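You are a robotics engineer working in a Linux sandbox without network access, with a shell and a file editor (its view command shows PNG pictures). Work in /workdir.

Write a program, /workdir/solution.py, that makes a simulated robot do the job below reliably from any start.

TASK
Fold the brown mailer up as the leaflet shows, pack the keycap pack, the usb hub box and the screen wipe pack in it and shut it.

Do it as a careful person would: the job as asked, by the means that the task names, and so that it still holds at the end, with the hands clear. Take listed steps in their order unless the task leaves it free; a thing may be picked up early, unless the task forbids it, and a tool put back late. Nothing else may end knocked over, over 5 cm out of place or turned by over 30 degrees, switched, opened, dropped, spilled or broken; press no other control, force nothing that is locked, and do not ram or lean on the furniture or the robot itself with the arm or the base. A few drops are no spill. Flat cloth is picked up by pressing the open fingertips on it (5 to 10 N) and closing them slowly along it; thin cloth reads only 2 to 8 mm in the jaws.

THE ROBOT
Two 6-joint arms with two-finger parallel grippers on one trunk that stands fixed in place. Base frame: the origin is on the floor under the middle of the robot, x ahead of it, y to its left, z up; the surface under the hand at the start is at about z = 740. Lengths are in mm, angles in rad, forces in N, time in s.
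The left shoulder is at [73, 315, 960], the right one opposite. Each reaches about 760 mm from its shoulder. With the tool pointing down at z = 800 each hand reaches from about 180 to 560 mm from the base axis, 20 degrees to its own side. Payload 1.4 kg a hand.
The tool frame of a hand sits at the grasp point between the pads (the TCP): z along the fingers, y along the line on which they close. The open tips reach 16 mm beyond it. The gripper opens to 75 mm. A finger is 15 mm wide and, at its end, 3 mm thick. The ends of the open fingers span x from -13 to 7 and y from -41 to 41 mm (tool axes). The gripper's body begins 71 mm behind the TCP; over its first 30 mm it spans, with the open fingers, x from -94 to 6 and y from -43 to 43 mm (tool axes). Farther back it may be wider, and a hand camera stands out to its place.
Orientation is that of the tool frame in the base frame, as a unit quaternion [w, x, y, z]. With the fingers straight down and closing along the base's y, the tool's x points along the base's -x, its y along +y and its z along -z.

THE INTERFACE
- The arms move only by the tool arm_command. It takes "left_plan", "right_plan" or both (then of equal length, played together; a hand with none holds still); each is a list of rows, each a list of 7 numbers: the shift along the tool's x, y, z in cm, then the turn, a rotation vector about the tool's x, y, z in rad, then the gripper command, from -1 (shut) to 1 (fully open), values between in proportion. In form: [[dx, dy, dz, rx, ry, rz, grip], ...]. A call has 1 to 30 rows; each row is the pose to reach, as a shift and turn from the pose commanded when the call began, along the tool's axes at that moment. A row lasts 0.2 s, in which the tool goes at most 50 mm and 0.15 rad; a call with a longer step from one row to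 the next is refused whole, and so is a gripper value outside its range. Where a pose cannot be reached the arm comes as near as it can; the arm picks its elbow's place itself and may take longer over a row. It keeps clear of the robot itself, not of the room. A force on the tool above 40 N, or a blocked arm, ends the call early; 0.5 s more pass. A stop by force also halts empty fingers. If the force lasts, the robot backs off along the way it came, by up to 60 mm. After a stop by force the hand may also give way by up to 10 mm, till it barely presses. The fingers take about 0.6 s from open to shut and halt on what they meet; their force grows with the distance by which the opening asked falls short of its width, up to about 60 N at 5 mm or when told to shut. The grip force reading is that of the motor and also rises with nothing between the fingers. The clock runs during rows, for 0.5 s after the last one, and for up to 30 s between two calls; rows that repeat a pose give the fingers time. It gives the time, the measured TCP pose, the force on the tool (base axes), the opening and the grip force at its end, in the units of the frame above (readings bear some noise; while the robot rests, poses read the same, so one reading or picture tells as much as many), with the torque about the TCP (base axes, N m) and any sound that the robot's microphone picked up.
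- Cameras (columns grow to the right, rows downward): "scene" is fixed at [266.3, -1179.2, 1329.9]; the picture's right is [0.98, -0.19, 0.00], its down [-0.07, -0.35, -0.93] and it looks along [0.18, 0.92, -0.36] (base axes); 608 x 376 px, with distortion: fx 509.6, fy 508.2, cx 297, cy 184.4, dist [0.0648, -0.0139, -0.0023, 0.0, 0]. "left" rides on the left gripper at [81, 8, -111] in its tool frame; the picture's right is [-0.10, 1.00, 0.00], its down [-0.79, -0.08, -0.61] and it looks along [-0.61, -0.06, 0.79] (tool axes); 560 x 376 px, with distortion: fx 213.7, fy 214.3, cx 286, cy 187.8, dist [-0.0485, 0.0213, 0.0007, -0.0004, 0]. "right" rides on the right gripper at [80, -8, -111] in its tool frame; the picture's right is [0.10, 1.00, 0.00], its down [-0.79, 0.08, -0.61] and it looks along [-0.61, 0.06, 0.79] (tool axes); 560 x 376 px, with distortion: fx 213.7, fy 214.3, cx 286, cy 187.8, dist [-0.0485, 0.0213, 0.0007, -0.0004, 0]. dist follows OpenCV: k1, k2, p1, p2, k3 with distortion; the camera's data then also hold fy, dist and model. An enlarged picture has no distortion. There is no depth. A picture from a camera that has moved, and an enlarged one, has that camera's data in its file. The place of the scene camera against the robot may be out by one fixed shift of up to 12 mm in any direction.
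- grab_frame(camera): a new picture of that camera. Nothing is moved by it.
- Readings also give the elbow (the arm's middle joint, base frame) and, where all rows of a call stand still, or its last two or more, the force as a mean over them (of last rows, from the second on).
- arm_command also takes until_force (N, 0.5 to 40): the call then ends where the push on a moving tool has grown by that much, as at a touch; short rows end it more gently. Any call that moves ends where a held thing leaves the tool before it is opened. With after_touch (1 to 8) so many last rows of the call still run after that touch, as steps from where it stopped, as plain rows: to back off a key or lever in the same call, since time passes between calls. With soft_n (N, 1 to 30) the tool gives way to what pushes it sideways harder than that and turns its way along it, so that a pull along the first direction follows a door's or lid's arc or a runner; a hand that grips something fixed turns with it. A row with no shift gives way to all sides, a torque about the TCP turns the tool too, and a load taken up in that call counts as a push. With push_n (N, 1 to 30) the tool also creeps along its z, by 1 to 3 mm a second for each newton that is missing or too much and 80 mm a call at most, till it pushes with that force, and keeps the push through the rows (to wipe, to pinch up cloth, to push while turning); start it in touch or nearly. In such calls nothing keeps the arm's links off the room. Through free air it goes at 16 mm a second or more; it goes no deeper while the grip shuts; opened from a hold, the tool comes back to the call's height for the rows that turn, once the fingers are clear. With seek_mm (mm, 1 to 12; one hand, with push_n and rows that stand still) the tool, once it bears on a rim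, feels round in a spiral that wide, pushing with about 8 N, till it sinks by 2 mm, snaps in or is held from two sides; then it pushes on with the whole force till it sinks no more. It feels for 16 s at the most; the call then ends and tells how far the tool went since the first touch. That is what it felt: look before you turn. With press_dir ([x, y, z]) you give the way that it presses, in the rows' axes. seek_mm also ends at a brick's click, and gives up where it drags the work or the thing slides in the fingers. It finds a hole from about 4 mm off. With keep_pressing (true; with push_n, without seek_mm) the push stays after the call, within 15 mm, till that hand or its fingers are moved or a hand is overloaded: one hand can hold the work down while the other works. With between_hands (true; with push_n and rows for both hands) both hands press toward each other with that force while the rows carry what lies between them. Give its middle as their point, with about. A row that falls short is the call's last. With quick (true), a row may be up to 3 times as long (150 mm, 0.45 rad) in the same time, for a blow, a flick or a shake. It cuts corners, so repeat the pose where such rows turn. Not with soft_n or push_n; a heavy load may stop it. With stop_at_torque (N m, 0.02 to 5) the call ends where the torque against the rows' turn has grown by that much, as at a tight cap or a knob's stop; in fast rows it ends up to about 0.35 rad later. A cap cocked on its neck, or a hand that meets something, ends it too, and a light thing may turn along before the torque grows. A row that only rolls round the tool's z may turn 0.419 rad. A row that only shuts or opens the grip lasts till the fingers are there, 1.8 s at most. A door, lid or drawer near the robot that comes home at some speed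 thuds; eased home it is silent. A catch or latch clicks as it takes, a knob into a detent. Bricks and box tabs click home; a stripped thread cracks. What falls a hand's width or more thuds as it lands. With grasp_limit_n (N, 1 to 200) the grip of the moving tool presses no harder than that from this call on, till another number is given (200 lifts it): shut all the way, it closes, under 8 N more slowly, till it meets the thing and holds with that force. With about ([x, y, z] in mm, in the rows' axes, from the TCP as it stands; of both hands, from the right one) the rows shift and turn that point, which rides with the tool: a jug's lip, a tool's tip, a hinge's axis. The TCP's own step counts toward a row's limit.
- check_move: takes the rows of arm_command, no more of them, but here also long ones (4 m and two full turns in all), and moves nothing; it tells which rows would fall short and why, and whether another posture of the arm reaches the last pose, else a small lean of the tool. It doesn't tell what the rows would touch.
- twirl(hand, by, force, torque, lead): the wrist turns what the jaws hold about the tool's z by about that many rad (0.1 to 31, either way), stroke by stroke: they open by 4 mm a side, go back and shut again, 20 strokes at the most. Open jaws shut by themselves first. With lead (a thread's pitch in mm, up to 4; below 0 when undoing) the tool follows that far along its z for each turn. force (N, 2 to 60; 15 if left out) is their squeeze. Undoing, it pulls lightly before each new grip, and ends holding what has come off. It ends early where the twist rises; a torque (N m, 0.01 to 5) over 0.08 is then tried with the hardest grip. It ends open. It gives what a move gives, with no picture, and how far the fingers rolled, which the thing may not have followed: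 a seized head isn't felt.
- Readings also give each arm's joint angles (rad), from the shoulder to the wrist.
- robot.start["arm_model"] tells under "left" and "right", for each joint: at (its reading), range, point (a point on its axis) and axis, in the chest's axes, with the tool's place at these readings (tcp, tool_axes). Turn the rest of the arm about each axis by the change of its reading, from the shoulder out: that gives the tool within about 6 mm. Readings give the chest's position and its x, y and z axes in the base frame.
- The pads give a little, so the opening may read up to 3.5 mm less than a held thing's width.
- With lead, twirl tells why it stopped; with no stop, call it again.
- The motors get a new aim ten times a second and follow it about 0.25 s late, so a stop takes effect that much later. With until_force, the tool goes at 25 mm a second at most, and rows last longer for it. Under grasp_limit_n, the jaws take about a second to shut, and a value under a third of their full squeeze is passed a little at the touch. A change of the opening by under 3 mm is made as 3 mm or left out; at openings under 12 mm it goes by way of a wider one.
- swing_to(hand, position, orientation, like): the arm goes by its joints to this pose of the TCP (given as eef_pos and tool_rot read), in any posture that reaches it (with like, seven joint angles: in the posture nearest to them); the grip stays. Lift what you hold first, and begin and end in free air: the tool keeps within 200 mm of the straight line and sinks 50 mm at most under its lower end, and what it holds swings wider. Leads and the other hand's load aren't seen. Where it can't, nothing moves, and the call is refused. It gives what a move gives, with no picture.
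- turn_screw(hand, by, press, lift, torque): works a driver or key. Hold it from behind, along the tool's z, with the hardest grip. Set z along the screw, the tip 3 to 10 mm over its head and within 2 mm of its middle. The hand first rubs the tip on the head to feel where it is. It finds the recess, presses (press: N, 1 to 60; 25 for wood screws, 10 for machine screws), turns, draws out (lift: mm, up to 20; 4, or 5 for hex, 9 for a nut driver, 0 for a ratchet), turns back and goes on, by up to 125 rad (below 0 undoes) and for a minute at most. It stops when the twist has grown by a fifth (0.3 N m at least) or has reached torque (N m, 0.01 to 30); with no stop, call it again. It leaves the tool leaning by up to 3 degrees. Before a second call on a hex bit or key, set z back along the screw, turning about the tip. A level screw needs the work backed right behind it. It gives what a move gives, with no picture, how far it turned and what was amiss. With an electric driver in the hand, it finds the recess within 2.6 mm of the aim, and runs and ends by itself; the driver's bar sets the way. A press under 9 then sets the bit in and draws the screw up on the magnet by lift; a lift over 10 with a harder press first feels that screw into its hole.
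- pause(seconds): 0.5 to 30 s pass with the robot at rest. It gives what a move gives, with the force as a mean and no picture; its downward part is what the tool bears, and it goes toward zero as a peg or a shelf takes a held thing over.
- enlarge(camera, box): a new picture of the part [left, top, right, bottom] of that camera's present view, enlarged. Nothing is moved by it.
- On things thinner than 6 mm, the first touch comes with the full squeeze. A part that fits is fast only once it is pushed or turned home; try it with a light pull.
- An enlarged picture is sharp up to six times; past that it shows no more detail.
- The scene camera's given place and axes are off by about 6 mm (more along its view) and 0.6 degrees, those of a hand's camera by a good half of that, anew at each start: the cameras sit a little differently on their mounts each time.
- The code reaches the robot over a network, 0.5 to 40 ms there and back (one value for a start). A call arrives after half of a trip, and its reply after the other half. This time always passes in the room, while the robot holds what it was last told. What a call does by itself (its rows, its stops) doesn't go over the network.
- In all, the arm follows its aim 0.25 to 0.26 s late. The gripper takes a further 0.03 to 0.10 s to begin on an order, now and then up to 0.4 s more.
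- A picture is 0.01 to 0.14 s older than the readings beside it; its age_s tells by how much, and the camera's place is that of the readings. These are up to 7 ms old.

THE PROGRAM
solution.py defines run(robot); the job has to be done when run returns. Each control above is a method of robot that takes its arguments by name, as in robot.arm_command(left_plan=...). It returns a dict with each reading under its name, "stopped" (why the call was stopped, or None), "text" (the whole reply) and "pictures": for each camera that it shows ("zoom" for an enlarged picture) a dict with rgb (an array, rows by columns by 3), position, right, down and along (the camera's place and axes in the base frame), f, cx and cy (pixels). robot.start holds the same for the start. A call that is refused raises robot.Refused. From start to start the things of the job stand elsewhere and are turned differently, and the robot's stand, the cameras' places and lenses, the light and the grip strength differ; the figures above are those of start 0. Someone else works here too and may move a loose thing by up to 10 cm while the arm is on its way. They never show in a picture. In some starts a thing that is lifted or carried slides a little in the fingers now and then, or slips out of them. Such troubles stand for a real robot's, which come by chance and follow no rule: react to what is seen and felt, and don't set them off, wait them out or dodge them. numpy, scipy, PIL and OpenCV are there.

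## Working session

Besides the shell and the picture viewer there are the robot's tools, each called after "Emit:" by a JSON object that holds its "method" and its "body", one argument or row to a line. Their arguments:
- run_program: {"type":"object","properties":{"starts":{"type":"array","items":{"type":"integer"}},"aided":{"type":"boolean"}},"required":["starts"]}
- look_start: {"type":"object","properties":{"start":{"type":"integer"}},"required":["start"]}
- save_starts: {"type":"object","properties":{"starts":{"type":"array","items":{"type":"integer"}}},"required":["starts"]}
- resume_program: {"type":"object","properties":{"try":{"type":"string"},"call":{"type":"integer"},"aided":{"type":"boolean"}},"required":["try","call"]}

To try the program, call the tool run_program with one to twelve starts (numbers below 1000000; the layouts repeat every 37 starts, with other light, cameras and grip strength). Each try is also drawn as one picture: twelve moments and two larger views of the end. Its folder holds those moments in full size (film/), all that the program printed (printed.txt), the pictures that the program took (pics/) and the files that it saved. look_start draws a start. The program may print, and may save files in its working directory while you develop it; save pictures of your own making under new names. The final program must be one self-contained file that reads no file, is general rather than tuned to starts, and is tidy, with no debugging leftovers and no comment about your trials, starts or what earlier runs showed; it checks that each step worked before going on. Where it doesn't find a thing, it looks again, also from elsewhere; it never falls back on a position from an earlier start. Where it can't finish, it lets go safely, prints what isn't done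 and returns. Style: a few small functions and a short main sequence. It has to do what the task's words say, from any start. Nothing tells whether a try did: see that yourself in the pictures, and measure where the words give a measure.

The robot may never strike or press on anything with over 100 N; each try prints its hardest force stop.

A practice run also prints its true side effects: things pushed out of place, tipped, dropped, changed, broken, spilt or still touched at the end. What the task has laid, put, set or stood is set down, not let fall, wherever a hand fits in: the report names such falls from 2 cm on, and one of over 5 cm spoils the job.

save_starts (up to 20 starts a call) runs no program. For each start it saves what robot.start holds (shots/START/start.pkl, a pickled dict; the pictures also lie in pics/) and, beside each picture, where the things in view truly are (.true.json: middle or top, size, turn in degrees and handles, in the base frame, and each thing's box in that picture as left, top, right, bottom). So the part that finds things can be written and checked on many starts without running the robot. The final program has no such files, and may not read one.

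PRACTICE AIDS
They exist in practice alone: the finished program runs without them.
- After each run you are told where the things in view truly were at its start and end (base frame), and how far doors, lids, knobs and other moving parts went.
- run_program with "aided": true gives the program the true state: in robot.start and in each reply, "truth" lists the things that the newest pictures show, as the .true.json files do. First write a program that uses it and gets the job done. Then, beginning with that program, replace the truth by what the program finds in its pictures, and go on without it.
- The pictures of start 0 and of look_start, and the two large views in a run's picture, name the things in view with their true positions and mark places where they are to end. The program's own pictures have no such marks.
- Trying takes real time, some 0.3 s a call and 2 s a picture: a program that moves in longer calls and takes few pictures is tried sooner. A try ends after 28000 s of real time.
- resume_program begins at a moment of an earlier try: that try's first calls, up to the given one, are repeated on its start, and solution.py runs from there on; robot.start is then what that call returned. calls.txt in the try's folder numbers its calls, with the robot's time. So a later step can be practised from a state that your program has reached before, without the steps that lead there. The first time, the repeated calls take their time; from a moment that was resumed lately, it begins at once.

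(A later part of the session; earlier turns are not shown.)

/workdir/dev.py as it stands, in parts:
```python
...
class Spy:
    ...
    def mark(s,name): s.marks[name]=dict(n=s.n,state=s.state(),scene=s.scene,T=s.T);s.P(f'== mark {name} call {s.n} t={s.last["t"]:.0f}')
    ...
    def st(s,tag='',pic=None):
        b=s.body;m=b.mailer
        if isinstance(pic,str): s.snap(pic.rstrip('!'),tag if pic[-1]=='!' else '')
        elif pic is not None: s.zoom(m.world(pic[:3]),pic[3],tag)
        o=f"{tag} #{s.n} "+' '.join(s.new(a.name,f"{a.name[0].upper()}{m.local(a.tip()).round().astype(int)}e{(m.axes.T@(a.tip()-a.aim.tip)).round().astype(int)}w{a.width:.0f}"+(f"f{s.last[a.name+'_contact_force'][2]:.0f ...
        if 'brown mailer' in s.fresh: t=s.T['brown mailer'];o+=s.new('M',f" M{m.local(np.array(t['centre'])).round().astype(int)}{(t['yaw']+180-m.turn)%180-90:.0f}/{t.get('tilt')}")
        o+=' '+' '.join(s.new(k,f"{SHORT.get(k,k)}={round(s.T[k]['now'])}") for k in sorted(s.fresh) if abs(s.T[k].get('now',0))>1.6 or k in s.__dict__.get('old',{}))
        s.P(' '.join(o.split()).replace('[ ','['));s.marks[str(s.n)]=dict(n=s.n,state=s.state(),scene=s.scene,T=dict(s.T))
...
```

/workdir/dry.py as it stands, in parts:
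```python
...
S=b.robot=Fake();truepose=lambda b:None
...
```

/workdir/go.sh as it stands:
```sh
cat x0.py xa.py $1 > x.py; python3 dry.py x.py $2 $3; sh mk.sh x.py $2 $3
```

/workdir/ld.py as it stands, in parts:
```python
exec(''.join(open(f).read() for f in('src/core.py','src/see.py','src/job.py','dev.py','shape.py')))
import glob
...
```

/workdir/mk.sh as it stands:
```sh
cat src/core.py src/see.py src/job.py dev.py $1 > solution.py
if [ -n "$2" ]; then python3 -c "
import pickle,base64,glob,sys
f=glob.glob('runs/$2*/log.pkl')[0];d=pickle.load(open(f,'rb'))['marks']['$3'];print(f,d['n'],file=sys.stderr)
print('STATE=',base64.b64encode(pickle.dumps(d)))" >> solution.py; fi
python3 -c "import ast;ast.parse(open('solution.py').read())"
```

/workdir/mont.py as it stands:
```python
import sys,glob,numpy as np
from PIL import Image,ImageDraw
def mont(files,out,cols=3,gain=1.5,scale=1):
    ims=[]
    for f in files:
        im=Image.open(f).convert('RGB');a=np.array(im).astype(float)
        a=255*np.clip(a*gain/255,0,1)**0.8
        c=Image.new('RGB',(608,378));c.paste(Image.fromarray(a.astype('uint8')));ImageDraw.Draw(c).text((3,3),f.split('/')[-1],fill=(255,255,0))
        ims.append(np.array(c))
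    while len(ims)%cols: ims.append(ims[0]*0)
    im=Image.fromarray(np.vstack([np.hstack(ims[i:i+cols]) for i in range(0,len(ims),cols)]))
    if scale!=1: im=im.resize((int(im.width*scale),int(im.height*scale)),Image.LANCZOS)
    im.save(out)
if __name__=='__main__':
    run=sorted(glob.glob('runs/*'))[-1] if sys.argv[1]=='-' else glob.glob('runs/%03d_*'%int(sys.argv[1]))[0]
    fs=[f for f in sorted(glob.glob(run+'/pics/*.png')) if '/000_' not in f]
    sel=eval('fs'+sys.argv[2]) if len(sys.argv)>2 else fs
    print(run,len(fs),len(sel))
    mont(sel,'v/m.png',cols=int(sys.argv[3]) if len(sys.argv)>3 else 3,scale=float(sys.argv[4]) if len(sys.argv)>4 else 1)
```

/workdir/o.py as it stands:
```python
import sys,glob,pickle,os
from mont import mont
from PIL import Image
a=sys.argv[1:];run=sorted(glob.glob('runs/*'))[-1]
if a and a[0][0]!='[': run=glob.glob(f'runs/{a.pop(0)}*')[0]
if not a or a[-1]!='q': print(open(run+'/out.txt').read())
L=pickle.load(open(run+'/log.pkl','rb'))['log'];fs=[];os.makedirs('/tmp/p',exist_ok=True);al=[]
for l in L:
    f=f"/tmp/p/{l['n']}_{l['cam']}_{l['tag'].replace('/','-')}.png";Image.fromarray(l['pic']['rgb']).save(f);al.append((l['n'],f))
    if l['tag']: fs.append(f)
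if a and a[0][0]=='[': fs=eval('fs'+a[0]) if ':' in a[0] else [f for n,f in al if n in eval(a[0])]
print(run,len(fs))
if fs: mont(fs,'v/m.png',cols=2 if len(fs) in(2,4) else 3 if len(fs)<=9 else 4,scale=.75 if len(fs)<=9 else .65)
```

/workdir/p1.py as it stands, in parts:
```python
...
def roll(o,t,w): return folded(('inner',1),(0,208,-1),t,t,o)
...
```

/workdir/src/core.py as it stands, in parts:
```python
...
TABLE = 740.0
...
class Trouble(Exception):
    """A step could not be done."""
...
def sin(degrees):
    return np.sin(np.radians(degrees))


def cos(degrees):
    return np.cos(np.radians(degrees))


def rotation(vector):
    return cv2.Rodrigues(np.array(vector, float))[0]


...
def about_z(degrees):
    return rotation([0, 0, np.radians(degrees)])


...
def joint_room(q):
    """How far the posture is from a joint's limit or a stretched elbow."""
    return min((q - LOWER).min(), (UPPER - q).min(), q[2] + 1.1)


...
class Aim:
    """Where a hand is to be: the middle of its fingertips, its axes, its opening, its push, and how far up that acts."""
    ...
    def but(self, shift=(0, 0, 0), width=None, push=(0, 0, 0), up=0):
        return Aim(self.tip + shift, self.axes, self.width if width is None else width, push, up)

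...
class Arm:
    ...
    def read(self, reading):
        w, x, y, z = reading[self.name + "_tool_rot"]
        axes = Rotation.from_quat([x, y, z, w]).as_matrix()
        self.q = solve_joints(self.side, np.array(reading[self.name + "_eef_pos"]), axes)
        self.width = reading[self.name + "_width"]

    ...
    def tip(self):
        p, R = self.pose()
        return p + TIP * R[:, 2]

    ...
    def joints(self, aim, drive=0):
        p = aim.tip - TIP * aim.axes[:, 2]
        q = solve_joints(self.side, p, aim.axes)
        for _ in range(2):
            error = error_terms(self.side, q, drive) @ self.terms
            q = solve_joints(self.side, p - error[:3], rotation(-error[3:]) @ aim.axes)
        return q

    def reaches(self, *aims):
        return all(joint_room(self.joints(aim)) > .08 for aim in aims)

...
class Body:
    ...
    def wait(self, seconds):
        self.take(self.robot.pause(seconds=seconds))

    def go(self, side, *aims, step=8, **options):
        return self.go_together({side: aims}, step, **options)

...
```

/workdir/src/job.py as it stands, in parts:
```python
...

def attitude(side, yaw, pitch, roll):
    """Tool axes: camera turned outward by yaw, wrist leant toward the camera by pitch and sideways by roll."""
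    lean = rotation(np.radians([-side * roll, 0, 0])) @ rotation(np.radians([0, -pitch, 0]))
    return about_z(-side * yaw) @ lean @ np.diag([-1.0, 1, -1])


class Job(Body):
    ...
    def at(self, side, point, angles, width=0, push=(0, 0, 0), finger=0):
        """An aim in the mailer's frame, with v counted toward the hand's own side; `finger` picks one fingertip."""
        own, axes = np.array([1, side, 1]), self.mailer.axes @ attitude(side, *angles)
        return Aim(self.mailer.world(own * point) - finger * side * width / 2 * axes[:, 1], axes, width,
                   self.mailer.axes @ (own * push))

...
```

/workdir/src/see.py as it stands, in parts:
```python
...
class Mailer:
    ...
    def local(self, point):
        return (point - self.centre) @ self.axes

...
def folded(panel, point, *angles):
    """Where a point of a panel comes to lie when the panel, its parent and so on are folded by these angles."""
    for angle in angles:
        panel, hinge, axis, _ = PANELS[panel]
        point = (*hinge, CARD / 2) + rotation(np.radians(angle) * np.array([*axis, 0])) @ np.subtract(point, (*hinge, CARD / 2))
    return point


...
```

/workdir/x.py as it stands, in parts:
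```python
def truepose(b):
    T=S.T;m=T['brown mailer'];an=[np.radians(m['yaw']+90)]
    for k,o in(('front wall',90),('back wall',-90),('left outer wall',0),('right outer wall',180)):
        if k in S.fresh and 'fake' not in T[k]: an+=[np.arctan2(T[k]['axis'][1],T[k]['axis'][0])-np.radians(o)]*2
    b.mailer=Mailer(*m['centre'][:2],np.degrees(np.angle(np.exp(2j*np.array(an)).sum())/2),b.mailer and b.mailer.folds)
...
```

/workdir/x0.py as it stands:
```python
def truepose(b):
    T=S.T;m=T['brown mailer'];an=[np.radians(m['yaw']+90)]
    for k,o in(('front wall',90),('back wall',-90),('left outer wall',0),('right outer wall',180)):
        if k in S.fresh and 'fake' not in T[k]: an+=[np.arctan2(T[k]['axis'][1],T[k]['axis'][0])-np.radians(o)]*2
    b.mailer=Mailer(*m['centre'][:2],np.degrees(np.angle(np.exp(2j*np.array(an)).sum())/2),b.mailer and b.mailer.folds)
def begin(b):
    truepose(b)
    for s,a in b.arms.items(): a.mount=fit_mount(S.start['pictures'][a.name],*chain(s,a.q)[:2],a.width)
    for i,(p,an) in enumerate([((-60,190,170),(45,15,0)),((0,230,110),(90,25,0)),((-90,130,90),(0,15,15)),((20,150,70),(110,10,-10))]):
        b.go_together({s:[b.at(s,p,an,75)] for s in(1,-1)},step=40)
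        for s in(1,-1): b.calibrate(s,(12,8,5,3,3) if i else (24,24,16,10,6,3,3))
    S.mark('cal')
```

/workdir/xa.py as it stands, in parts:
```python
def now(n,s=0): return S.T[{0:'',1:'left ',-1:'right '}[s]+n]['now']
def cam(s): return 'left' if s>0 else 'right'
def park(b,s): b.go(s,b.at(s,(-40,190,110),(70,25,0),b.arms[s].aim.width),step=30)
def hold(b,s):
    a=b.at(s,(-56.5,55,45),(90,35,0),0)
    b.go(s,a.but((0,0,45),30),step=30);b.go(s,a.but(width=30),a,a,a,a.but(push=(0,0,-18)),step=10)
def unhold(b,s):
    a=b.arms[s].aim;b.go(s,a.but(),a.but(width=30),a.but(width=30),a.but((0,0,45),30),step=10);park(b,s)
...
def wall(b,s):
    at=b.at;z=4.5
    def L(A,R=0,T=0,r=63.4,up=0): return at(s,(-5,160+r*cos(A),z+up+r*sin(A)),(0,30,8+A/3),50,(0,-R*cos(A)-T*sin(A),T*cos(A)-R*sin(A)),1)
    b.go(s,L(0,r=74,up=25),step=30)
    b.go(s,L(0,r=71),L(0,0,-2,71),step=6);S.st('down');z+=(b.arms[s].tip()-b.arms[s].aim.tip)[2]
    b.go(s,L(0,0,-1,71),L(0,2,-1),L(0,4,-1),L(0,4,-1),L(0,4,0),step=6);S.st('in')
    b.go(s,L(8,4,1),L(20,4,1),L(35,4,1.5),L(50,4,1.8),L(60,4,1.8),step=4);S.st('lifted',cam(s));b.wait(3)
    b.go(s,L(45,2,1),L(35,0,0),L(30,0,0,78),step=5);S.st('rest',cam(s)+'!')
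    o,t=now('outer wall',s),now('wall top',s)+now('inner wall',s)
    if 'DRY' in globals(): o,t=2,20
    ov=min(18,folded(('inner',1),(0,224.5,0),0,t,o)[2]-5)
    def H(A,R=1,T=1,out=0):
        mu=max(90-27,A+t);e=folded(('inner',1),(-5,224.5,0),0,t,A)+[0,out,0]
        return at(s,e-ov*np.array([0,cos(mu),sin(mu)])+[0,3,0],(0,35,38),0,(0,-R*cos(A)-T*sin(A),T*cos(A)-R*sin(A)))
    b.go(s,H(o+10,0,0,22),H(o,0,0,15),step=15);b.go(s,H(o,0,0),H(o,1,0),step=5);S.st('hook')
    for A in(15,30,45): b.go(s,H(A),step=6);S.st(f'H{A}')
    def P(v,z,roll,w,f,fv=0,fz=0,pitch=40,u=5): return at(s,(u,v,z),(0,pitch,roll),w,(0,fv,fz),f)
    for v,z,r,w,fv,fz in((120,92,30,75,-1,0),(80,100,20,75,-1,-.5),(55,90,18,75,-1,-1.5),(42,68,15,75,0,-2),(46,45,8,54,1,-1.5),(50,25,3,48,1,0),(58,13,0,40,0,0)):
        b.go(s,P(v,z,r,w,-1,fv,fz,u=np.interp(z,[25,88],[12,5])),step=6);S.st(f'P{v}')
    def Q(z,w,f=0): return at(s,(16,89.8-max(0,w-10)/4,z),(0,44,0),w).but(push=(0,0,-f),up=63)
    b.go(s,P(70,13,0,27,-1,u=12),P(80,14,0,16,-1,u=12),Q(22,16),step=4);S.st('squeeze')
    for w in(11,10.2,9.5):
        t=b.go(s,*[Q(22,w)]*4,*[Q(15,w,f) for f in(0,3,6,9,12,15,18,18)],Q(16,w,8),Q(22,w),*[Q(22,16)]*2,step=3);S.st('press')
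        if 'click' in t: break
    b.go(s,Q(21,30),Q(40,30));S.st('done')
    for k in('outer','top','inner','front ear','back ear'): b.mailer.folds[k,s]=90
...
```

```bash
cd /workdir && cat summ.py && python3 summ.py | head -40; python3 -c "
import json,glob
f=sorted(glob.glob('shots/14/pics/*.true.json'));print(f)
for t in json.load(open(f[-1])):
    if 'inside' in t['name'] or 'pack' in t['name'] or 'usb' in t['name']: print(t)
"; python3 -c "
from PIL import Image;print(Image.open('v/tab.png').size)"
```

```text
import json,pickle,numpy as np
from PIL import Image
for s in range(37):
    T={}
    for c in ['scene','left','right']:
        for t in json.load(open(f'shots/{s}/pics/000_{c}.true.json'))['things']:
            T[t['name']]=t
    d=pickle.load(open(f'shots/{s}/start.pkl','rb'))
    print(s,'L',d['left_eef_pos'],'R',d['right_eef_pos'],'cam',d['pictures']['scene']['position'], d['chest position'])
    for n,t in T.items():
        if 'moves' not in t:
            print('    ',n,t.get('centre',t.get('top')),t.get('size'),t.get('yaw'))
    if s==0:
        for n,t in T.items():
            if 'moves' in t: print(n,{k:v for k,v in t.items() if k not in('name','box')})
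0 L [202.0, 520.9, 981.0] R [272.0, -43.1, 986.7] cam [  266.3 -1179.2  1329.9] [0.1, -0.0, 960.0]
     brown mailer [417.0, 91.0, 741.0] [186.0, 113.0, 3.0] -55.0
     keycap pack [545.0, 467.0, 749.0] [70.0, 45.0, 18.0] 97.0
     brown mailer inside [420.0, 93.0, 743.0] [142.0, 86.0] -55.0
     usb hub box [441.0, 410.0, 749.0] [90.0, 40.0, 18.0] 167.0
     screen wipe pack [451.0, -262.0, 748.0] [75.0, 50.0, 16.0] -85.0
brown mailer front wall {'centre': [345.0, 40.0, 741.0], 'moves': 'turns', 'axis': [-0.58, 0.82, 0.0], 'pivot': [370.0, 58.0, 741.0], 'now': 0.0, 'shut_open': [90.0, 0.0]}
brown mailer right front ear {'centre': [412.0, -53.0, 741.0], 'handles': [[427.0, -67.0, 741.0]], 'moves': 'turns', 'axis': [-0.82, -0.58, 0.0], 'pivot': [396.0, -34.0, 741.0], 'now': -0.0, 'shut_open': [90.0, 0.0]}
brown mailer left front ear {'centre': [279.0, 135.0, 741.0], 'handles': [[271.0, 153.0, 741.0]], 'moves': 'turns', 'axis': [0.82, 0.58, 0.0], 'pivot': [292.0, 113.0, 741.0], 'now': -0.0, 'shut_open': [90.0, 0.0]}
brown mailer right outer wall {'centre': [489.0, -11.0, 741.0], 'moves': 'turns', 'axis': [-0.82, -0.58, 0.0], 'pivot': [470.0, 15.0, 741.0], 'now': -0.0, 'shut_open': [90.0, 0.0]}
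brown mailer left outer wall {'centre': [344.0, 193.0, 741.0], 'moves': 'turns', 'axis': [0.82, 0.58, 0.0], 'pivot': [363.0, 167.0, 741.0], 'now': -0.0, 'shut_open': [90.0, 0.0]}
brown mailer right wall top {'centre': [509.0, -40.0, 741.0], 'moves': 'turns', 'axis': [-0.82, -0.58, 0.0], 'pivot': [507.0, -37.0, 741.0], 'now': 0.0, 'shut_open': [90.0, 0.0]}
brown mailer left wall top {'centre': [324.0, 221.0, 741.0], 'moves': 'turns', 'axis': [0.82, 0.58, 0.0], 'pivot': [326.0, 218.0, 741.0], 'now': 0.0, 'shut_open': [90.0, 0.0]}
brown mailer right inner wall {'centre': [529.0, -68.0, 741.0], 'handles': [[542.0, -87.0, 741.0]], 'moves': 'turns', 'axis': [-0.82, -0.58, 0.0], 'pivot': [511.0, -42.0, 741.0], 'now': 0.0, 'shut_open': [90.0, 0.0]}
brown mailer back wall {'centre': [489.0, 142.0, 741.0], 'moves': 'turns', 'axis': [0.58, -0.82, 0.0], 'pivot': [463.0, 123.0, 741.0], 'now': -0.0, 'shut_open': [90.0, 0.0]}
brown mailer left inner wall {'centre': [304.0, 249.0, 741.0], 'handles': [[291.0, 268.0, 741.0]], 'moves': 'turns', 'axis': [0.82, 0.58, 0.0], 'pivot': [322.0, 224.0, 741.0], 'now': 0.0, 'shut_open': [90.0, 0.0]}
brown mailer right back ear {'centre': [554.0, 47.0, 741.0], 'handles': [[562.0, 29.0, 741.0]], 'moves': 'turns', 'axis': [-0.82, -0.58, 0.0], 'pivot': [541.0, 69.0, 741.0], 'now': 0.0, 'shut_open': [90.0, 0.0]}
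1 L [280.9, 188.2, 1007.9] R [271.6, -24.8, 949.7] cam [ 435.6  892.3 1234.3] [-0.2, 0.0, 960.1]
     brown mailer [352.0, 75.0, 741.0] [186.0, 113.0, 3.0] -113.0
     keycap pack [330.0, 350.0, 749.0] [70.0, 45.0, 18.0] 110.0
     brown mailer inside [356.0, 73.0, 743.0] [142.0, 86.0] -113.0
     usb hub box [564.0, 232.0, 749.0] [90.0, 40.0, 18.0] -51.0
     screen wipe pack [311.0, -206.0, 748.0] [75.0, 50.0, 16.0] -58.0
2 L [259.8, 86.3, 1003.7] R [289.4, -164.9, 981.1] cam [ 166.1 -982.  1258.9] [-0.0, -0.0, 959.9]
     brown mailer [394.0, -67.0, 741.0] [186.0, 113.0, 3.0] -90.0
     keycap pack [548.0, 165.0, 749.0] [70.0, 45.0, 18.0] 105.0
     brown mailer inside [398.0, -67.0, 743.0] [142.0, 86.0] -90.0
     usb hub box [361.0, 228.0, 749.0] [90.0, 40.0, 18.0] -171.0
     screen wipe pack [433.0, -435.0, 748.0] [75.0, 50.0, 16.0] 17.0
3 L [357.9, 169.1, 949.6] R [295.1, -159.4, 991.6] cam [ -28.3 -935.3 1270.5] [0.0, -0.2, 960.0]
     brown mailer [285.0, -14.0, 741.0] [186.0, 113.0, 3.0] -98.0
     keycap pack [581.0, 126.0, 749.0] [70.0, 45.0, 18.0] 141.0
     brown mailer inside [289.0, -15.0, 743.0] [142.0, 86.0] -98.0
     usb hub box [545.0, 299.0, 749.0] [90.0, 40.0, 18.0] -90.0
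     screen wipe pack [439.0, -396.0, 748.0] [75.0, 50.0, 16.0] -138.0
4 L [301.0, 314.6, 985.1] R [272.6, -41.4, 988.8] cam [  -15.9 -1116.2  1367. ] [0.1, 0.1, 960.1]
     brown mailer [369.0, 91.0, 741.0] [186.0, 113.0, 3.0] -113.0
     keycap pack [344.0, 385.0, 749.0] [70.0, 45.0, 18.0] -81.0
     brown mailer inside [372.0, 90.0, 743.0] [142.0, 86.0] -113.0
     usb hub box [434.0, 449.0, 749.0] [90.0, 40.0, 18.0] -98.0
['shots/14/pics/000_left.true.json', 'shots/14/pics/000_right.true.json', 'shots/14/pics/000_scene.true.json']
(1800, 1400)Traceback (most recent call last):
  File "/workdir/summ.py", line 9, in <module>
    print(s,'L',d['left_eef_pos'],'R',d['right_eef_pos'],'cam',d['pictures']['scene']['position'], d['chest position'])
    ~~~~~^^^^^^^^^^^^^^^^^^^^^^^^^^^^^^^^^^^^^^^^^^^^^^^^^^^^^^^^^^^^^^^^^^^^^^^^^^^^^^^^^^^^^^^^^^^^^^^^^^^^^^^^^^^^^^
BrokenPipeError: [Errno 32] Broken pipe
Traceback (most recent call last):
  File "<string>", line 5, in <module>
    if 'inside' in t['name'] or 'pack' in t['name'] or 'usb' in t['name']: print(t)
                   ~^^^^^^^^
TypeError: string indices must be integers, not 'str'
```

View /workdir/v/tab.png

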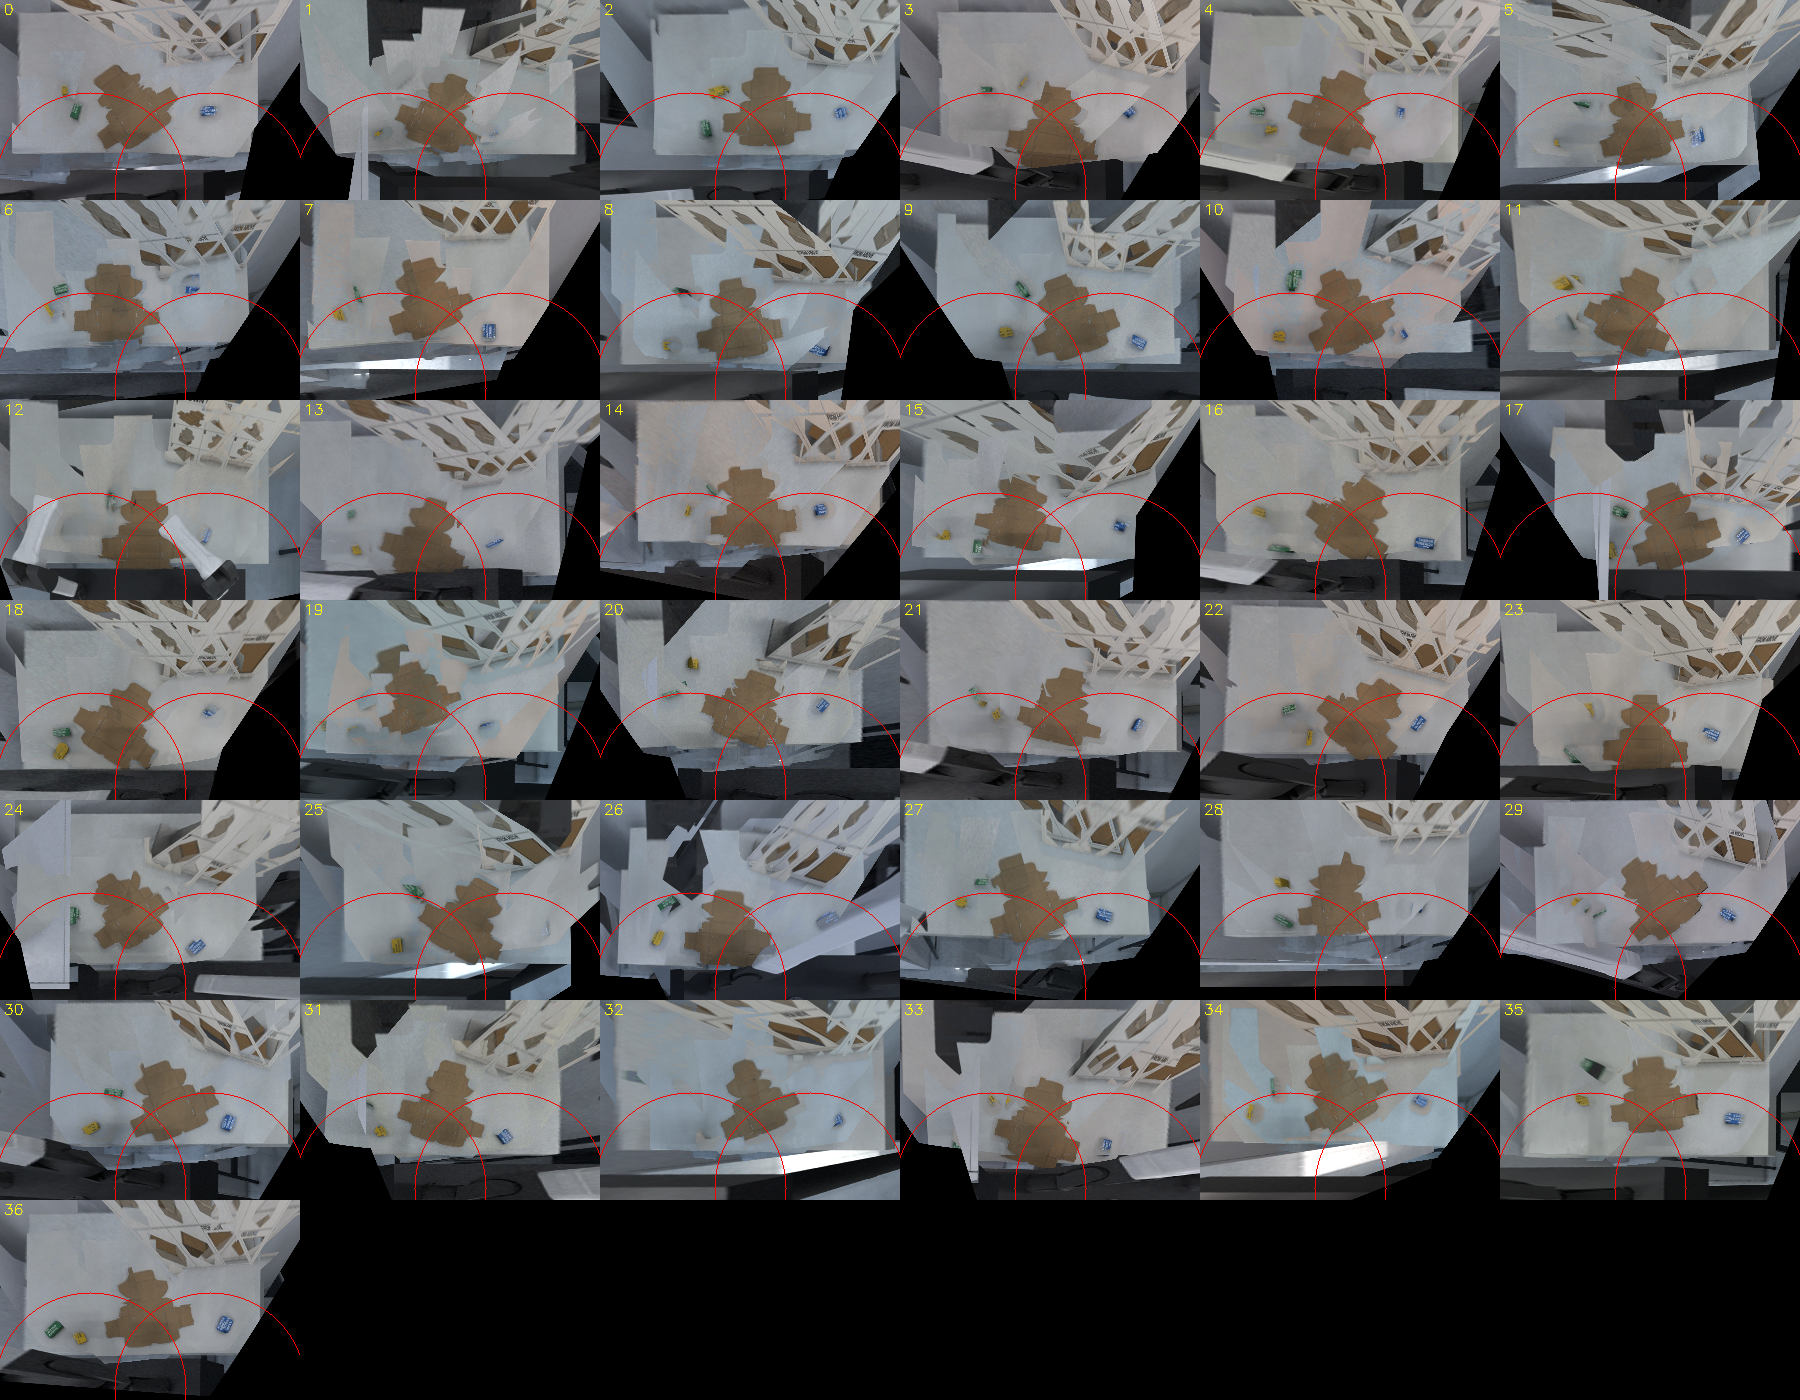

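```bash
cd /workdir && python3 - <<'EOF'
s=open('src/job.py').read()
s=s.replace('''def attitude(side, yaw, pitch, roll):
    """Tool axes: camera turned outward by yaw, wrist leant toward the camera by pitch and sideways by roll."""''','''def attitude(side, yaw, pitch, roll, tilt=0):
    """Tool axes: camera turned outward by yaw, wrist leant to the camera by pitch, sideways by roll, to the robot by tilt."""''')
s=s.replace("return about_z(-side * yaw) @ lean","return rotation(np.radians([0, -tilt, 0])) @ about_z(-side * yaw) @ lean")
open('src/job.py','w').write(s)
EOF
cat >> xa.py <<'EOF'
def tuck(b,s,top=120):
    B=89
    def K(T,w=0,v=58,L=None):
        L=np.interp(T,[0,30,top],[2,0,74-top]) if L is None else L
        return b.at(s,folded('tuck',(229.5+18,v,1.5),T,L,B),(90,65,0,T+L+B-90),w)
    b.go(s,b.at(s,(0,150,170),(90,60,0),40),K(0,40,110),step=30);b.go(s,K(0,40),K(0),K(0),K(0));S.st('pinch')
    b.go(s,*[K(t) for t in np.linspace(10,top,12)]);b.wait(5);S.st('dwelt')
    b.go(s,*[K(t) for t in np.linspace(top,.57*top,5)],K(.57*top,L=0),K(.57*top,L=-8),K(.57*top,30,L=-8),K(.57*top,30,L=-8),K(.57*top,30,120,L=-8));S.st('rel',[20,0,120,130]);b.mailer.folds.update(tuck=.55*top,lid=-15 if 'DRY' in globals() else now('lid'))
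def wing(b,s,gap=19):
    B=89;L=b.mailer.folds['lid'];an=(90,60,0,L+5)
    def W(e,T=0,d=36): return b.at(s,folded(('wing',1),(119.6+48,82.3+d,-2.5),e,L+2.5*T*cos(e),B),an,50,(-T*cos(e),-T*sin(e),0),-1)
    def C(w): return b.at(s,folded('lid',(119.6+48,52,0),L+5,B),an,w,finger=1)
    b.go(s,b.at(s,(80,165,170),an,50),W(-20,0,75),step=30);b.go(s,W(-25));S.st('behind')
    for e in(20,55,90,125): b.go(s,W(e-17,2),W(e,2),step=6);S.st(f'e{e}')
    b.go(s,C(35),C(25),C(gap),C(gap),step=6);S.st('squeeze',[20,0,120,130]);b.wait(10)
    b.go(s,C(25),C(35),W(125,1),W(105,.5),W(80),W(60,0,60),step=8);S.st('rel');b.mailer.folds['wing',s]=92
    b.go(s,b.at(s,(30,170,125),an,50),step=20);S.st('out',cam(s)+'!')
def settle(b,s,aim,n=2):
    a=aim
    for _ in range(n):
        e=aim.tip-b.arms[s].tip()
        if abs(e).max()<1.5: break
        a=a.but(e);b.go(s,a)
    return a.tip-aim.tip
def pack(b,s,name,v,lean,z0=7,z1=10):
    t=S.T[name];c=np.array([*t['centre'][:2],TABLE]);W=t['size'][1];arm=b.arms[s]
    def plan():
        for pitch in(30,36,42,24,48):
            o=[Aim(c+[0,0,z0],about_z(t['yaw']+f)@attitude(s,0,pitch,0),75) for f in(0,180)]
            o=[a for a in o if arm.reaches(a,a.but((0,0,60)))]
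            if o: return max(o,key=lambda a:joint_room(arm.joints(a))),pitch
        raise Trouble('far')
    g,pitch=plan();S.P(name,pitch)
    b.go(s,g.but((0,0,60)),step=30);S.st('over',cam(s)+'!');b.go(s,g.but((0,0,20)),g);settle(b,s,g);S.st('down');g=arm.aim
    b.go(s,*[g.but(width=0)]*7,grasp_limit_n=15);S.st('grip')
    an=(0,min(pitch,36),-lean);P=lambda z,w=0,k=0:b.at(s,np.array([4,v,z])-k*attitude(1,*an)[:,2],an,w)
    b.go(s,g.but((0,0,60),0),b.at(s,(-50,190,130),(0,an[1],0)),step=20);S.st('carry',cam(s)+'!')
    z1+=W/2*sin(lean)
    b.go(s,P(z1+25,0,85),P(z1+25,0,45),step=15);S.st('above',cam(s)+'!');b.go(s,P(z1+8,0,15),P(z1+3));e=settle(b,s,P(z1+3));b.go(s,P(z1).but(e));S.st('in',cam(s)+'!')
    b.go(s,*[P(z1,W+6).but(e)]*3,P(z1,W+6,30).but(e),P(z1+10,W+6,100),grasp_limit_n=200);S.st('out',cam(s)+'!')
    if 'DRY' not in globals(): S.P(name,b.mailer.local(np.array(S.T[name]['centre'])),S.T[name]['yaw']-b.mailer.turn,S.T[name].get('tilt'))
    park(b,s)
EOF
cat > x8.py <<'EOF'
def test(b):
    b.mailer.folds['lid']=-15;park(b,-1);unhold(b,1);S.st('','left');truepose(b);hold(b,-1);wing(b,1);park(b,1);unhold(b,-1);S.st('','right');truepose(b);S.mark('folded')
    pack(b,-1,'screen wipe pack',45.5,13);pack(b,1,'keycap pack',48,13);S.mark('two')
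    pack(b,1,'usb hub box',2.5,0,10,22);S.mark('packed')
EOF
sh go.sh x8.py 049 wing1
```

```text
[255, 72] 5 {'panel': (2.0, 'finger', ('wing', 1), 1, 4)}
[255, 73] 6 {'panel': (-1.0, 'finger', ('wing', 1), 1, 0)}
[255, 74] 7 {'panel': (-2.0, 'rail', ('wing', 1), 1, 3)}
[255, 75] 13 {'panel': (-1.0, 'finger', 'tuck', 1, 0)}
[255, 93] 10 {'panel': (3.0, 'cam', ('wing', 1), 1, 9)}runs/049_start14/log.pkl 267
```

Emit:
{"method": "resume_program", "body": {
  "try": "049_start14",
  "call": 267,
  "aided": true
}}

```text
start 14: the program ran to its end; ended at 742 s after 69 calls; force stops 1, the hardest at 42 N; side effects: pk caps is still touched; pk hub is still touched; picture: runs/050_start14/film.png
truly, at the start (base frame, mm): brown mailer middle [391.0, -1.0, 741.0], turned -85.0 degrees; keycap pack middle [450.0, 319.0, 749.0], turned -15.0 degrees; brown mailer inside top [395.0, -1.0, 743.0], turned -85.0 degrees; usb hub box middle [552.0, 203.0, 749.0], turned -135.0 degrees; screen wipe pack middle [459.0, -332.0, 748.0], turned -82.0 degrees; brown mailer right front ear middle [314.0, -123.0, 741.0], turned to -0.0 degrees (shut 90.0, open 0.0); brown mailer right outer wall middle [402.0, -126.0, 741.0], turned to -0.0 degrees (shut 90.0, open 0.0); brown mailer front wall middle [304.0, -9.0, 741.0], turned to -0.0 degrees (shut 90.0, open 0.0); brown mailer right wall top middle [404.0, -161.0, 741.0], turned to 0.0 degrees (shut 90.0, open 0.0); brown mailer right inner wall middle [407.0, -195.0, 741.0], turned to 0.0 degrees (shut 90.0, open 0.0); brown mailer right back ear middle [487.0, -109.0, 741.0], turned to 0.0 degrees (shut 90.0, open 0.0); brown mailer back wall middle [479.0, 6.0, 741.0], turned to -0.0 degrees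 (shut 90.0, open 0.0); brown mailer left front ear middle [295.0, 106.0, 741.0], turned to -0.0 degrees (shut 90.0, open 0.0); brown mailer left outer wall middle [381.0, 123.0, 741.0], turned to -0.0 degrees (shut 90.0, open 0.0); brown mailer right lid wing middle [574.0, -92.0, 741.0], turned to 0.0 degrees (shut 90.0, open 0.0); brown mailer left wall top middle [378.0, 158.0, 741.0], turned to 0.0 degrees (shut 90.0, open 0.0)
truly, at the end (base frame, mm): brown mailer middle [405.0, -14.0, 741.0], turned -91.0 degrees; keycap pack middle [410.0, 31.0, 752.0], turned 4.0 degrees; usb hub box middle [398.0, -8.0, 771.0], turned -173.0 degrees; screen wipe pack middle [390.0, -49.0, 751.0], turned -7.0 degrees; brown mailer front wall middle [348.0, -12.0, 773.0], turned to 89.5 degrees (shut 90.0, open 0.0); brown mailer back wall middle [462.0, -15.0, 773.0], turned to 89.6 degrees (shut 90.0, open 0.0); brown mailer left inner wall middle [407.0, 73.0, 774.0], turned to 89.5 degrees (shut 90.0, open 0.0); brown mailer left front ear middle [375.0, 77.0, 772.0], turned to 89.5 degrees (shut 90.0, open 0.0); brown mailer left outer wall middle [407.0, 80.0, 773.0], turned to 89.6 degrees (shut 90.0, open 0.0); brown mailer left wall top middle [407.0, 77.0, 805.0], turned to 89.8 degrees (shut 90.0, open 0.0); brown mailer right inner wall middle [404.0, -100.0, 774.0], turned to 89.4 degrees (shut 90.0, open 0.0); brown mailer right outer wall middle [403.0, -107.0, 773.0], turned to 89.6 degrees (shut 90.0, open 0.0); brown mailer right wall top middle [403.0, -104.0, 805.0], turned to 90.0 degrees (shut 90.0, open 0.0); brown mailer lid middle [464.0, -15.0, 859.0], turned to -1.5 degrees (shut 90.0, open 0.0); brown mailer right lid wing middle [439.0, -92.0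, 861.0], turned to 100.1 degrees (shut 90.0, open 0.0); brown mailer left lid wing middle [466.0, 91.0, 860.0], turned to -1.3 degrees (shut 90.0, open 0.0)
truly, parts that move: brown mailer right front ear turns from 90 (shut) to 0 (open) degrees: -0 at the start, -0 to 89.5 on the way, 89.5 at the end; brown mailer right outer wall turns from 90 (shut) to 0 (open) degrees: -0 at the start, -0 to 89.7 on the way, 89.6 at the end; brown mailer front wall turns from 90 (shut) to 0 (open) degrees: -0 at the start, -0 to 91.2 on the way, 89.5 at the end; brown mailer right wall top turns from 90 (shut) to 0 (open) degrees: 0 at the start, 0 to 90.2 on the way, 90 at the end; brown mailer right inner wall turns from 90 (shut) to 0 (open) degrees: 0 at the start, 0 to 98.3 on the way, 89.4 at the end; brown mailer right back ear turns from 90 (shut) to 0 (open) degrees: 0 at the start, 0 to 89.5 on the way, 89.5 at the end; brown mailer back wall turns from 90 (shut) to 0 (open) degrees: -0 at the start, -0 to 91.2 on the way, 89.6 at the end; brown mailer left front ear turns from 90 (shut) to 0 (open) degrees: -0 at the start, -0 to 89.5 on the way, 89.5 at the end
```

```bash
cd /workdir && python3 o.py
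```

```text
#271 L[-40 188 108]e[0 -2 -2]w29 R[-39 -191 111]e[1 -1 1]w50 M[2 0 1]1/0 B=90 F=90 lbe=90 li=89 lo=90 lt=90 Lid=-15 rbe=90 ri=89 rw=102 ro=90 rt=90
behind #275 L[109 113 97]e[-5 0 -5]w50 R[-61 -54 45]e[-4 1 0]w3 M[-4 2 2]1/0 F=91
e20 #276 L[76 120 102]e[-7 3 -7]w50 M[-4 2 2]1/1 B=91 lw=10
e55 #277 L[73 113 105]e[6 7 -8]w50 B=92 lw=13 Lid=-3
e90 #278 L[74 95 110]e[13 8 -7]w50 Lid=2
e125 #279 L[78 67 114]e[11 2 -2]w50 R[-61 -53 45]e[-4 2 0]w3 B=91 lw=11 Lid=6
squeeze #281 L[63 56 109]e[5 4 -4]w19 R[-60 -53 45]e[-4 2 0]w3 M[-4 2 2]1/0 lw=6 Lid=10
rel #283 L[60 115 121]e[13 -1 0]w50 R[-61 -52 45]e[-4 3 0]w3 M[-5 5 2]2/1 B=92 lw=9 Lid=11
out #285 L[31 173 121]e[1 3 -4]w50 M[-5 5 2]2/0 B=91 lw=0 Lid=1
#289 L[-44 191 107]e[-4 1 -3]w50 R[-38 -189 113]e[2 1 3]w30 M[-5 5 1]2/0 T=61
== mark folded call 289 t=665
screen wipe pack 30
over #291 L[-33 187 107]e[-4 1 -3]w50 R[27 -337 65]e[5 0 -2]w75 M[0 0 1]-0/0
down #292 R[22 -338 6]e[-1 -1 -1]w75
grip #293 R[23 -338 5]e[0 -1 -2]w49
carry #295 R[-49 -191 132]e[1 -1 2]w49
above #297 R[-21 -39 74]e[-3 -2 -4]w49 M[34 2 1]10/0 T=64
in #302 R[10 -42 19]e[14 10 18]w49 M[13 -7 1]11/0 B=90 F=90 Lid=0 T=73
out #304 R[-46 -27 110]e[0 -1 0]w56 M[3 -9 1]8/0 F=89 rw=100 T=60
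screen wipe pack [ -6.5 -46.6  11. ] 1.839518168084501 0
keycap pack 30
over #307 L[114 311 64]e[-3 4 -3]w75 R[-43 -192 109]e[-3 -2 -1]w56
down #310 L[115 307 5]e[-4 1 -4]w75
grip #311 L[115 308 5]e[-3 3 -4]w44
carry #313 L[-53 192 126]e[-3 2 -4]w44
above #315 L[-23 44 75]e[-4 5 -3]w44 M[22 2 1]-2/0 F=90 T=66
in #320 L[7 47 21]e[3 0 18]w44 M[24 -1 1]1/0 F=91 li=90
out #322 L[-50 29 104]e[-4 1 -5]w50 M[7 -9 1]2/0 F=90 T=64
keycap pack [-10.9  39.2  12. ] 0.839518168084501 0
== mark two call 323 t=720
usb hub box 30
over #325 L[198 179 65]e[-2 3 -5]w74 M[18 -12 1]-7/0 lw=-2 Lid=-2
down #328 L[198 178 8]e[-3 3 -7]w74 M[21 -15 1]-10/0 lw=-1
grip #329 L[200 180 9]e[-1 6 -6]w39
carry #331 L[-52 191 127]e[-2 1 -3]w39 lfe=90
above #333 L[-22 9 78]e[-4 6 -8]w39
STOPPED 335 stopped in row 3 (left hand): the force on the tool passed its limit at 42 N (the readings are from after the stop); the commanded pose is now the measured one
   ! 335 stops so far: 1, the hardest at 42 N
  File "solution.py", line 631, in settle
    a=a.but(e);b.go(s,a)
               ~~~~^^^^^
  File "solution.py", line 234, in go
    return self.go_together({side: aims}, step, **options)
           ~~~~~~~~~~~~~~~~^^^^^^^^^^^^^^^^^^^^^^^^^^^^^^^
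  File "solution.py", line 246, in go_together
    return self.play({arm: [arm.advance(aim) for aim in paths[side][1:]]
           ~~~~~~~~~^^^^^^^^^^^^^^^^^^^^^^^^^^^^^^^^^^^^^^^^^^^^^^^^^^^^
                      for side, arm in self.arms.items() if side in paths}, options)
                      ^^^^^^^^^^^^^^^^^^^^^^^^^^^^^^^^^^^^^^^^^^^^^^^^^^^^^^^^^^^^^^
  File "solution.py", line 264, in play
    raise Trouble(reply["stopped"] or "a move fell short")
sol.Trouble: stopped in row 3 (left hand): the force on the tool passed its limit at 42 N (the readings are from after the stop); the commanded pose is now the measured one

fail #336 L[18 -6 27]e[15 -12 24]w39 R[-43 -191 109]e[-3 -1 -1]w56 M[20 -14 1]-10/0

runs/050_start14 16
```

View /workdir/v/m.png

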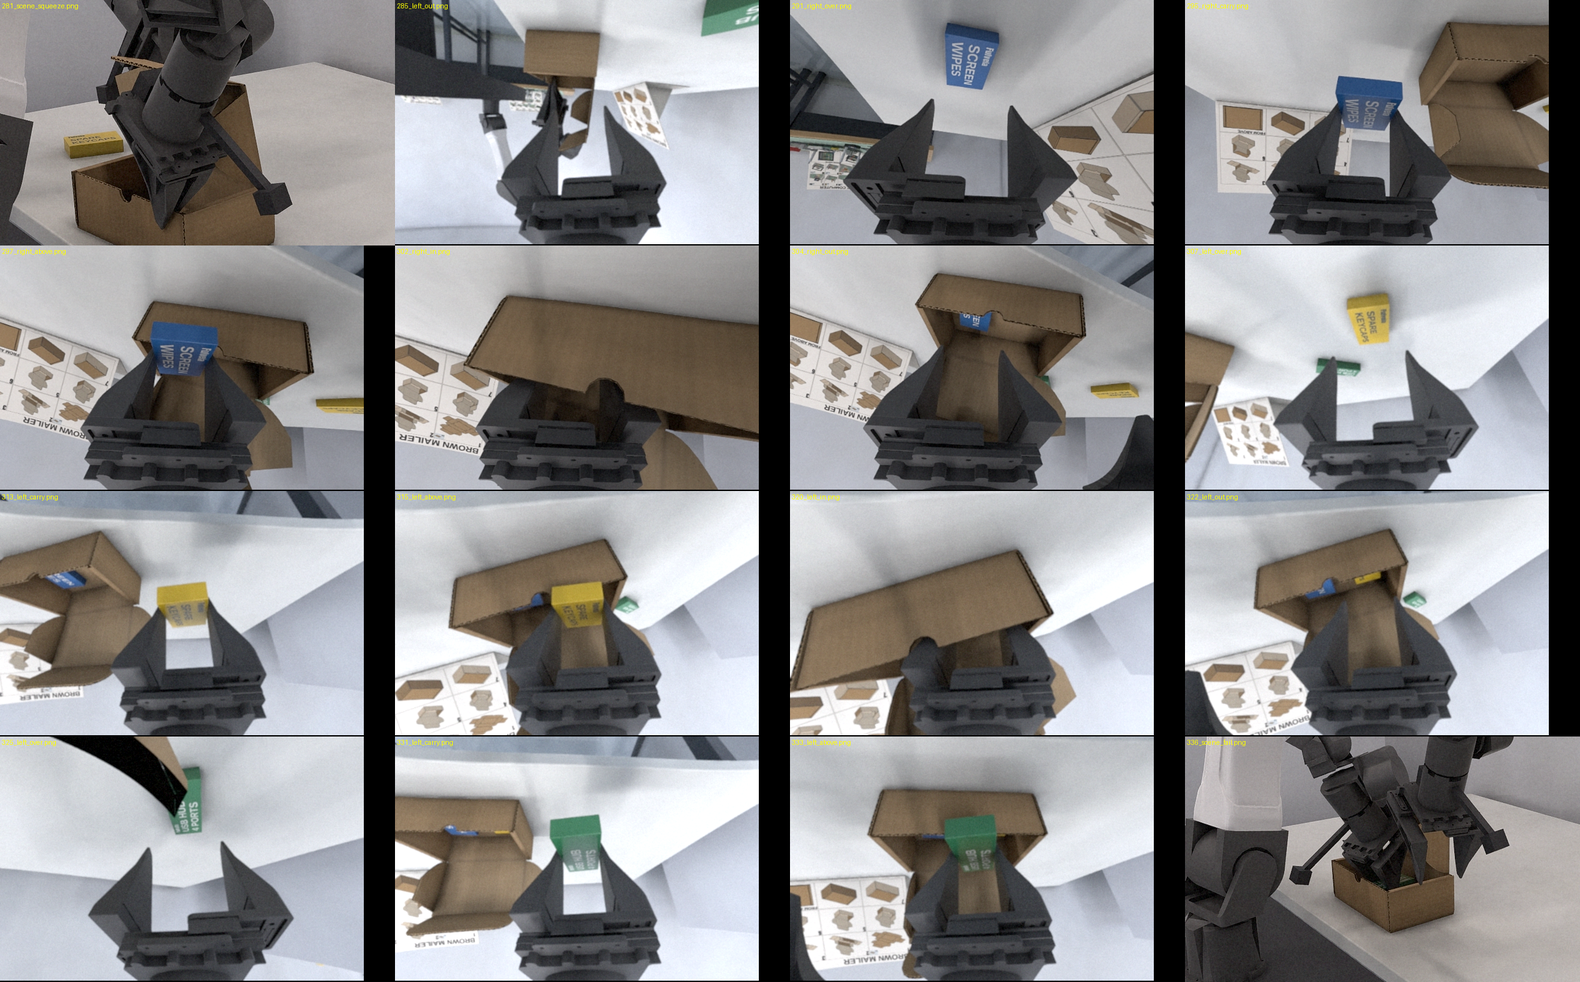

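```bash
cd /workdir
python3 - <<'EOF'
s=open('xa.py').read()
s=s.replace("an=(90,60,0,L+5)","an=(88,60,0,L-2)").replace("(119.6+48,82.3+d,-2.5),e,L+2.5*T*cos(e)","(119.6+np.interp(e,[60,125],[28,36]),82.3+d,-2.5),e,L+2*T*cos(e)").replace("def W(e,T=0,d=36)","def W(e,T=0,d=37)").replace("(119.6+48,52,0),L+5","(119.6+40,54,0),L").replace("W(e-17,2),W(e,2)","W(e-17,2.5),W(e,2.5)")
s=s.replace("b.go(s,W(-25));S.st('behind')","b.go(s,W(-25),W(-15));S.st('behind')").replace("S.st('squeeze',[20,0,120,130])","S.st('squeeze')").replace("b.at(s,(30,170,125),an,50),step=20);S.st('out',cam(s)+'!')","b.at(s,(30,170,125),an,50),step=20);S.st('out',cam(s))")
s+='''
def follow(b,s,aims,tags,gain=.7,most=15):
    e=np.zeros(3)
    for a,t in zip(aims,tags):
        b.go(s,a.but(e,push=a.push),step=6);S.st(t+f'{b.mailer.axes.T@e}');e=np.clip(e+gain*(a.tip-b.arms[s].tip()),-most,most)
    return e
def shut(b,s):
    at=b.at;a=at(-s,(-10,91.5,70),(0,25,22));b.go(-s,a.but((0,0,25)),step=25);b.go(-s,a.but((0,0,4)));e=settle(b,-s,a.but((0,0,4)));b.go(-s,a.but(e),a.but(e,push=(0,0,-6)),a.but(e,push=(0,0,-14)));S.st('hold',cam(-s))
    L0,T0=(-15,60) if 'DRY' in globals() else (now('lid'),now('tuck flap'))
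    def K(L,T,N=0,F=0,off=0,r=38):
        A=L+T;return at(s,folded('tuck',(229.5+r,15,-off),T,L,90)+[0,0,3.5],(90,30,0,np.interp(L,[0,55],[0,8])),np.interp(L,[30,45,55,62,68],[42,50,58,66,73]),(-N*cos(A)-F*sin(A),0,F*cos(A)-N*sin(A)),-1)
    b.go(s,at(s,(0,170,225),(90,30,0),42),K(L0,T0,off=25),step=30);b.go(s,K(L0,T0,off=5));S.st('over',[0,0,120,130])
    P=[(L0,T0,1,0),(L0+8,T0+15,3,-.8),(0,95,3.5,0),(15,108,3.8,1),(30,112,3.8,1.4),(45,113,3.8,1.4),(55,113,3.8,1.4),(62,113,3.8,1.4),(68,111,3.8,1.4)]
    e=follow(b,s,[K(*p) for p in P],[f'K{p[0]:.0f},{p[1]:.0f}' for p in P]);S.st('in',[0,0,80,100])
    def D(u,z,tilt,f=0): return at(s,(u,15,z),(90,30,0,tilt),73,(0,0,-f),-1)
    for p in((-50,73,3,3),(-62,73,-3,5)): b.go(s,D(*p),step=4);S.st('down')
    b.go(s,D(-62,100,0));S.st('free',[0,0,80,100])
    a=at(s,(-35,15,69),(90,30,0),0);b.go(s,a.but((0,0,25)),a,a.but(push=(0,0,-8)),step=6);b.wait(8);S.st('pressed');b.go(s,a,a.but((0,0,40)),step=4);b.wait(10);S.st('free',[0,0,80,100])
'''
open('xa.py','w').write(s)
EOF
cat > x8.py <<'EOF'
def test(b):
    b.mailer.folds['lid']=-15;park(b,-1);unhold(b,1);S.st('','left');truepose(b);hold(b,-1);wing(b,1);park(b,1);unhold(b,-1);S.st('','right');truepose(b);S.mark('folded')
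    if now('lid wing',1)>88 or 'DRY' in globals(): shut(b,1)
EOF
sh go.sh x8.py 049 wing1
```

```text
[255, 72] 6 {'panel': (2.0, 'finger', ('wing', 1), 1, 5)}
[255, 73] 5 {'panel': (-1.0, 'finger', ('wing', 1), 1, 0)}
[255, 74] 6 {'panel': (-3.0, 'rail', ('wing', 1), 1, 0)}
[255, 75] 13 {'panel': (-2.0, 'rail', ('wing', 1), 1, 0)}
[255, 106] 4 {'panel': (1.0, 'finger', 'tuck', 1, 3)}runs/049_start14/log.pkl 267
```

```bash
cd /workdir && sed -i 's/(-10,91.5,70),(0,25,22)/(-10,91.5,70),(0,20,33)/' xa.py && sh go.sh x8.py 049 wing1 | grep -v wing
```

```text
[255, 106] 4 {'panel': (1.0, 'finger', 'tuck', 1, 3)}runs/049_start14/log.pkl 267
```

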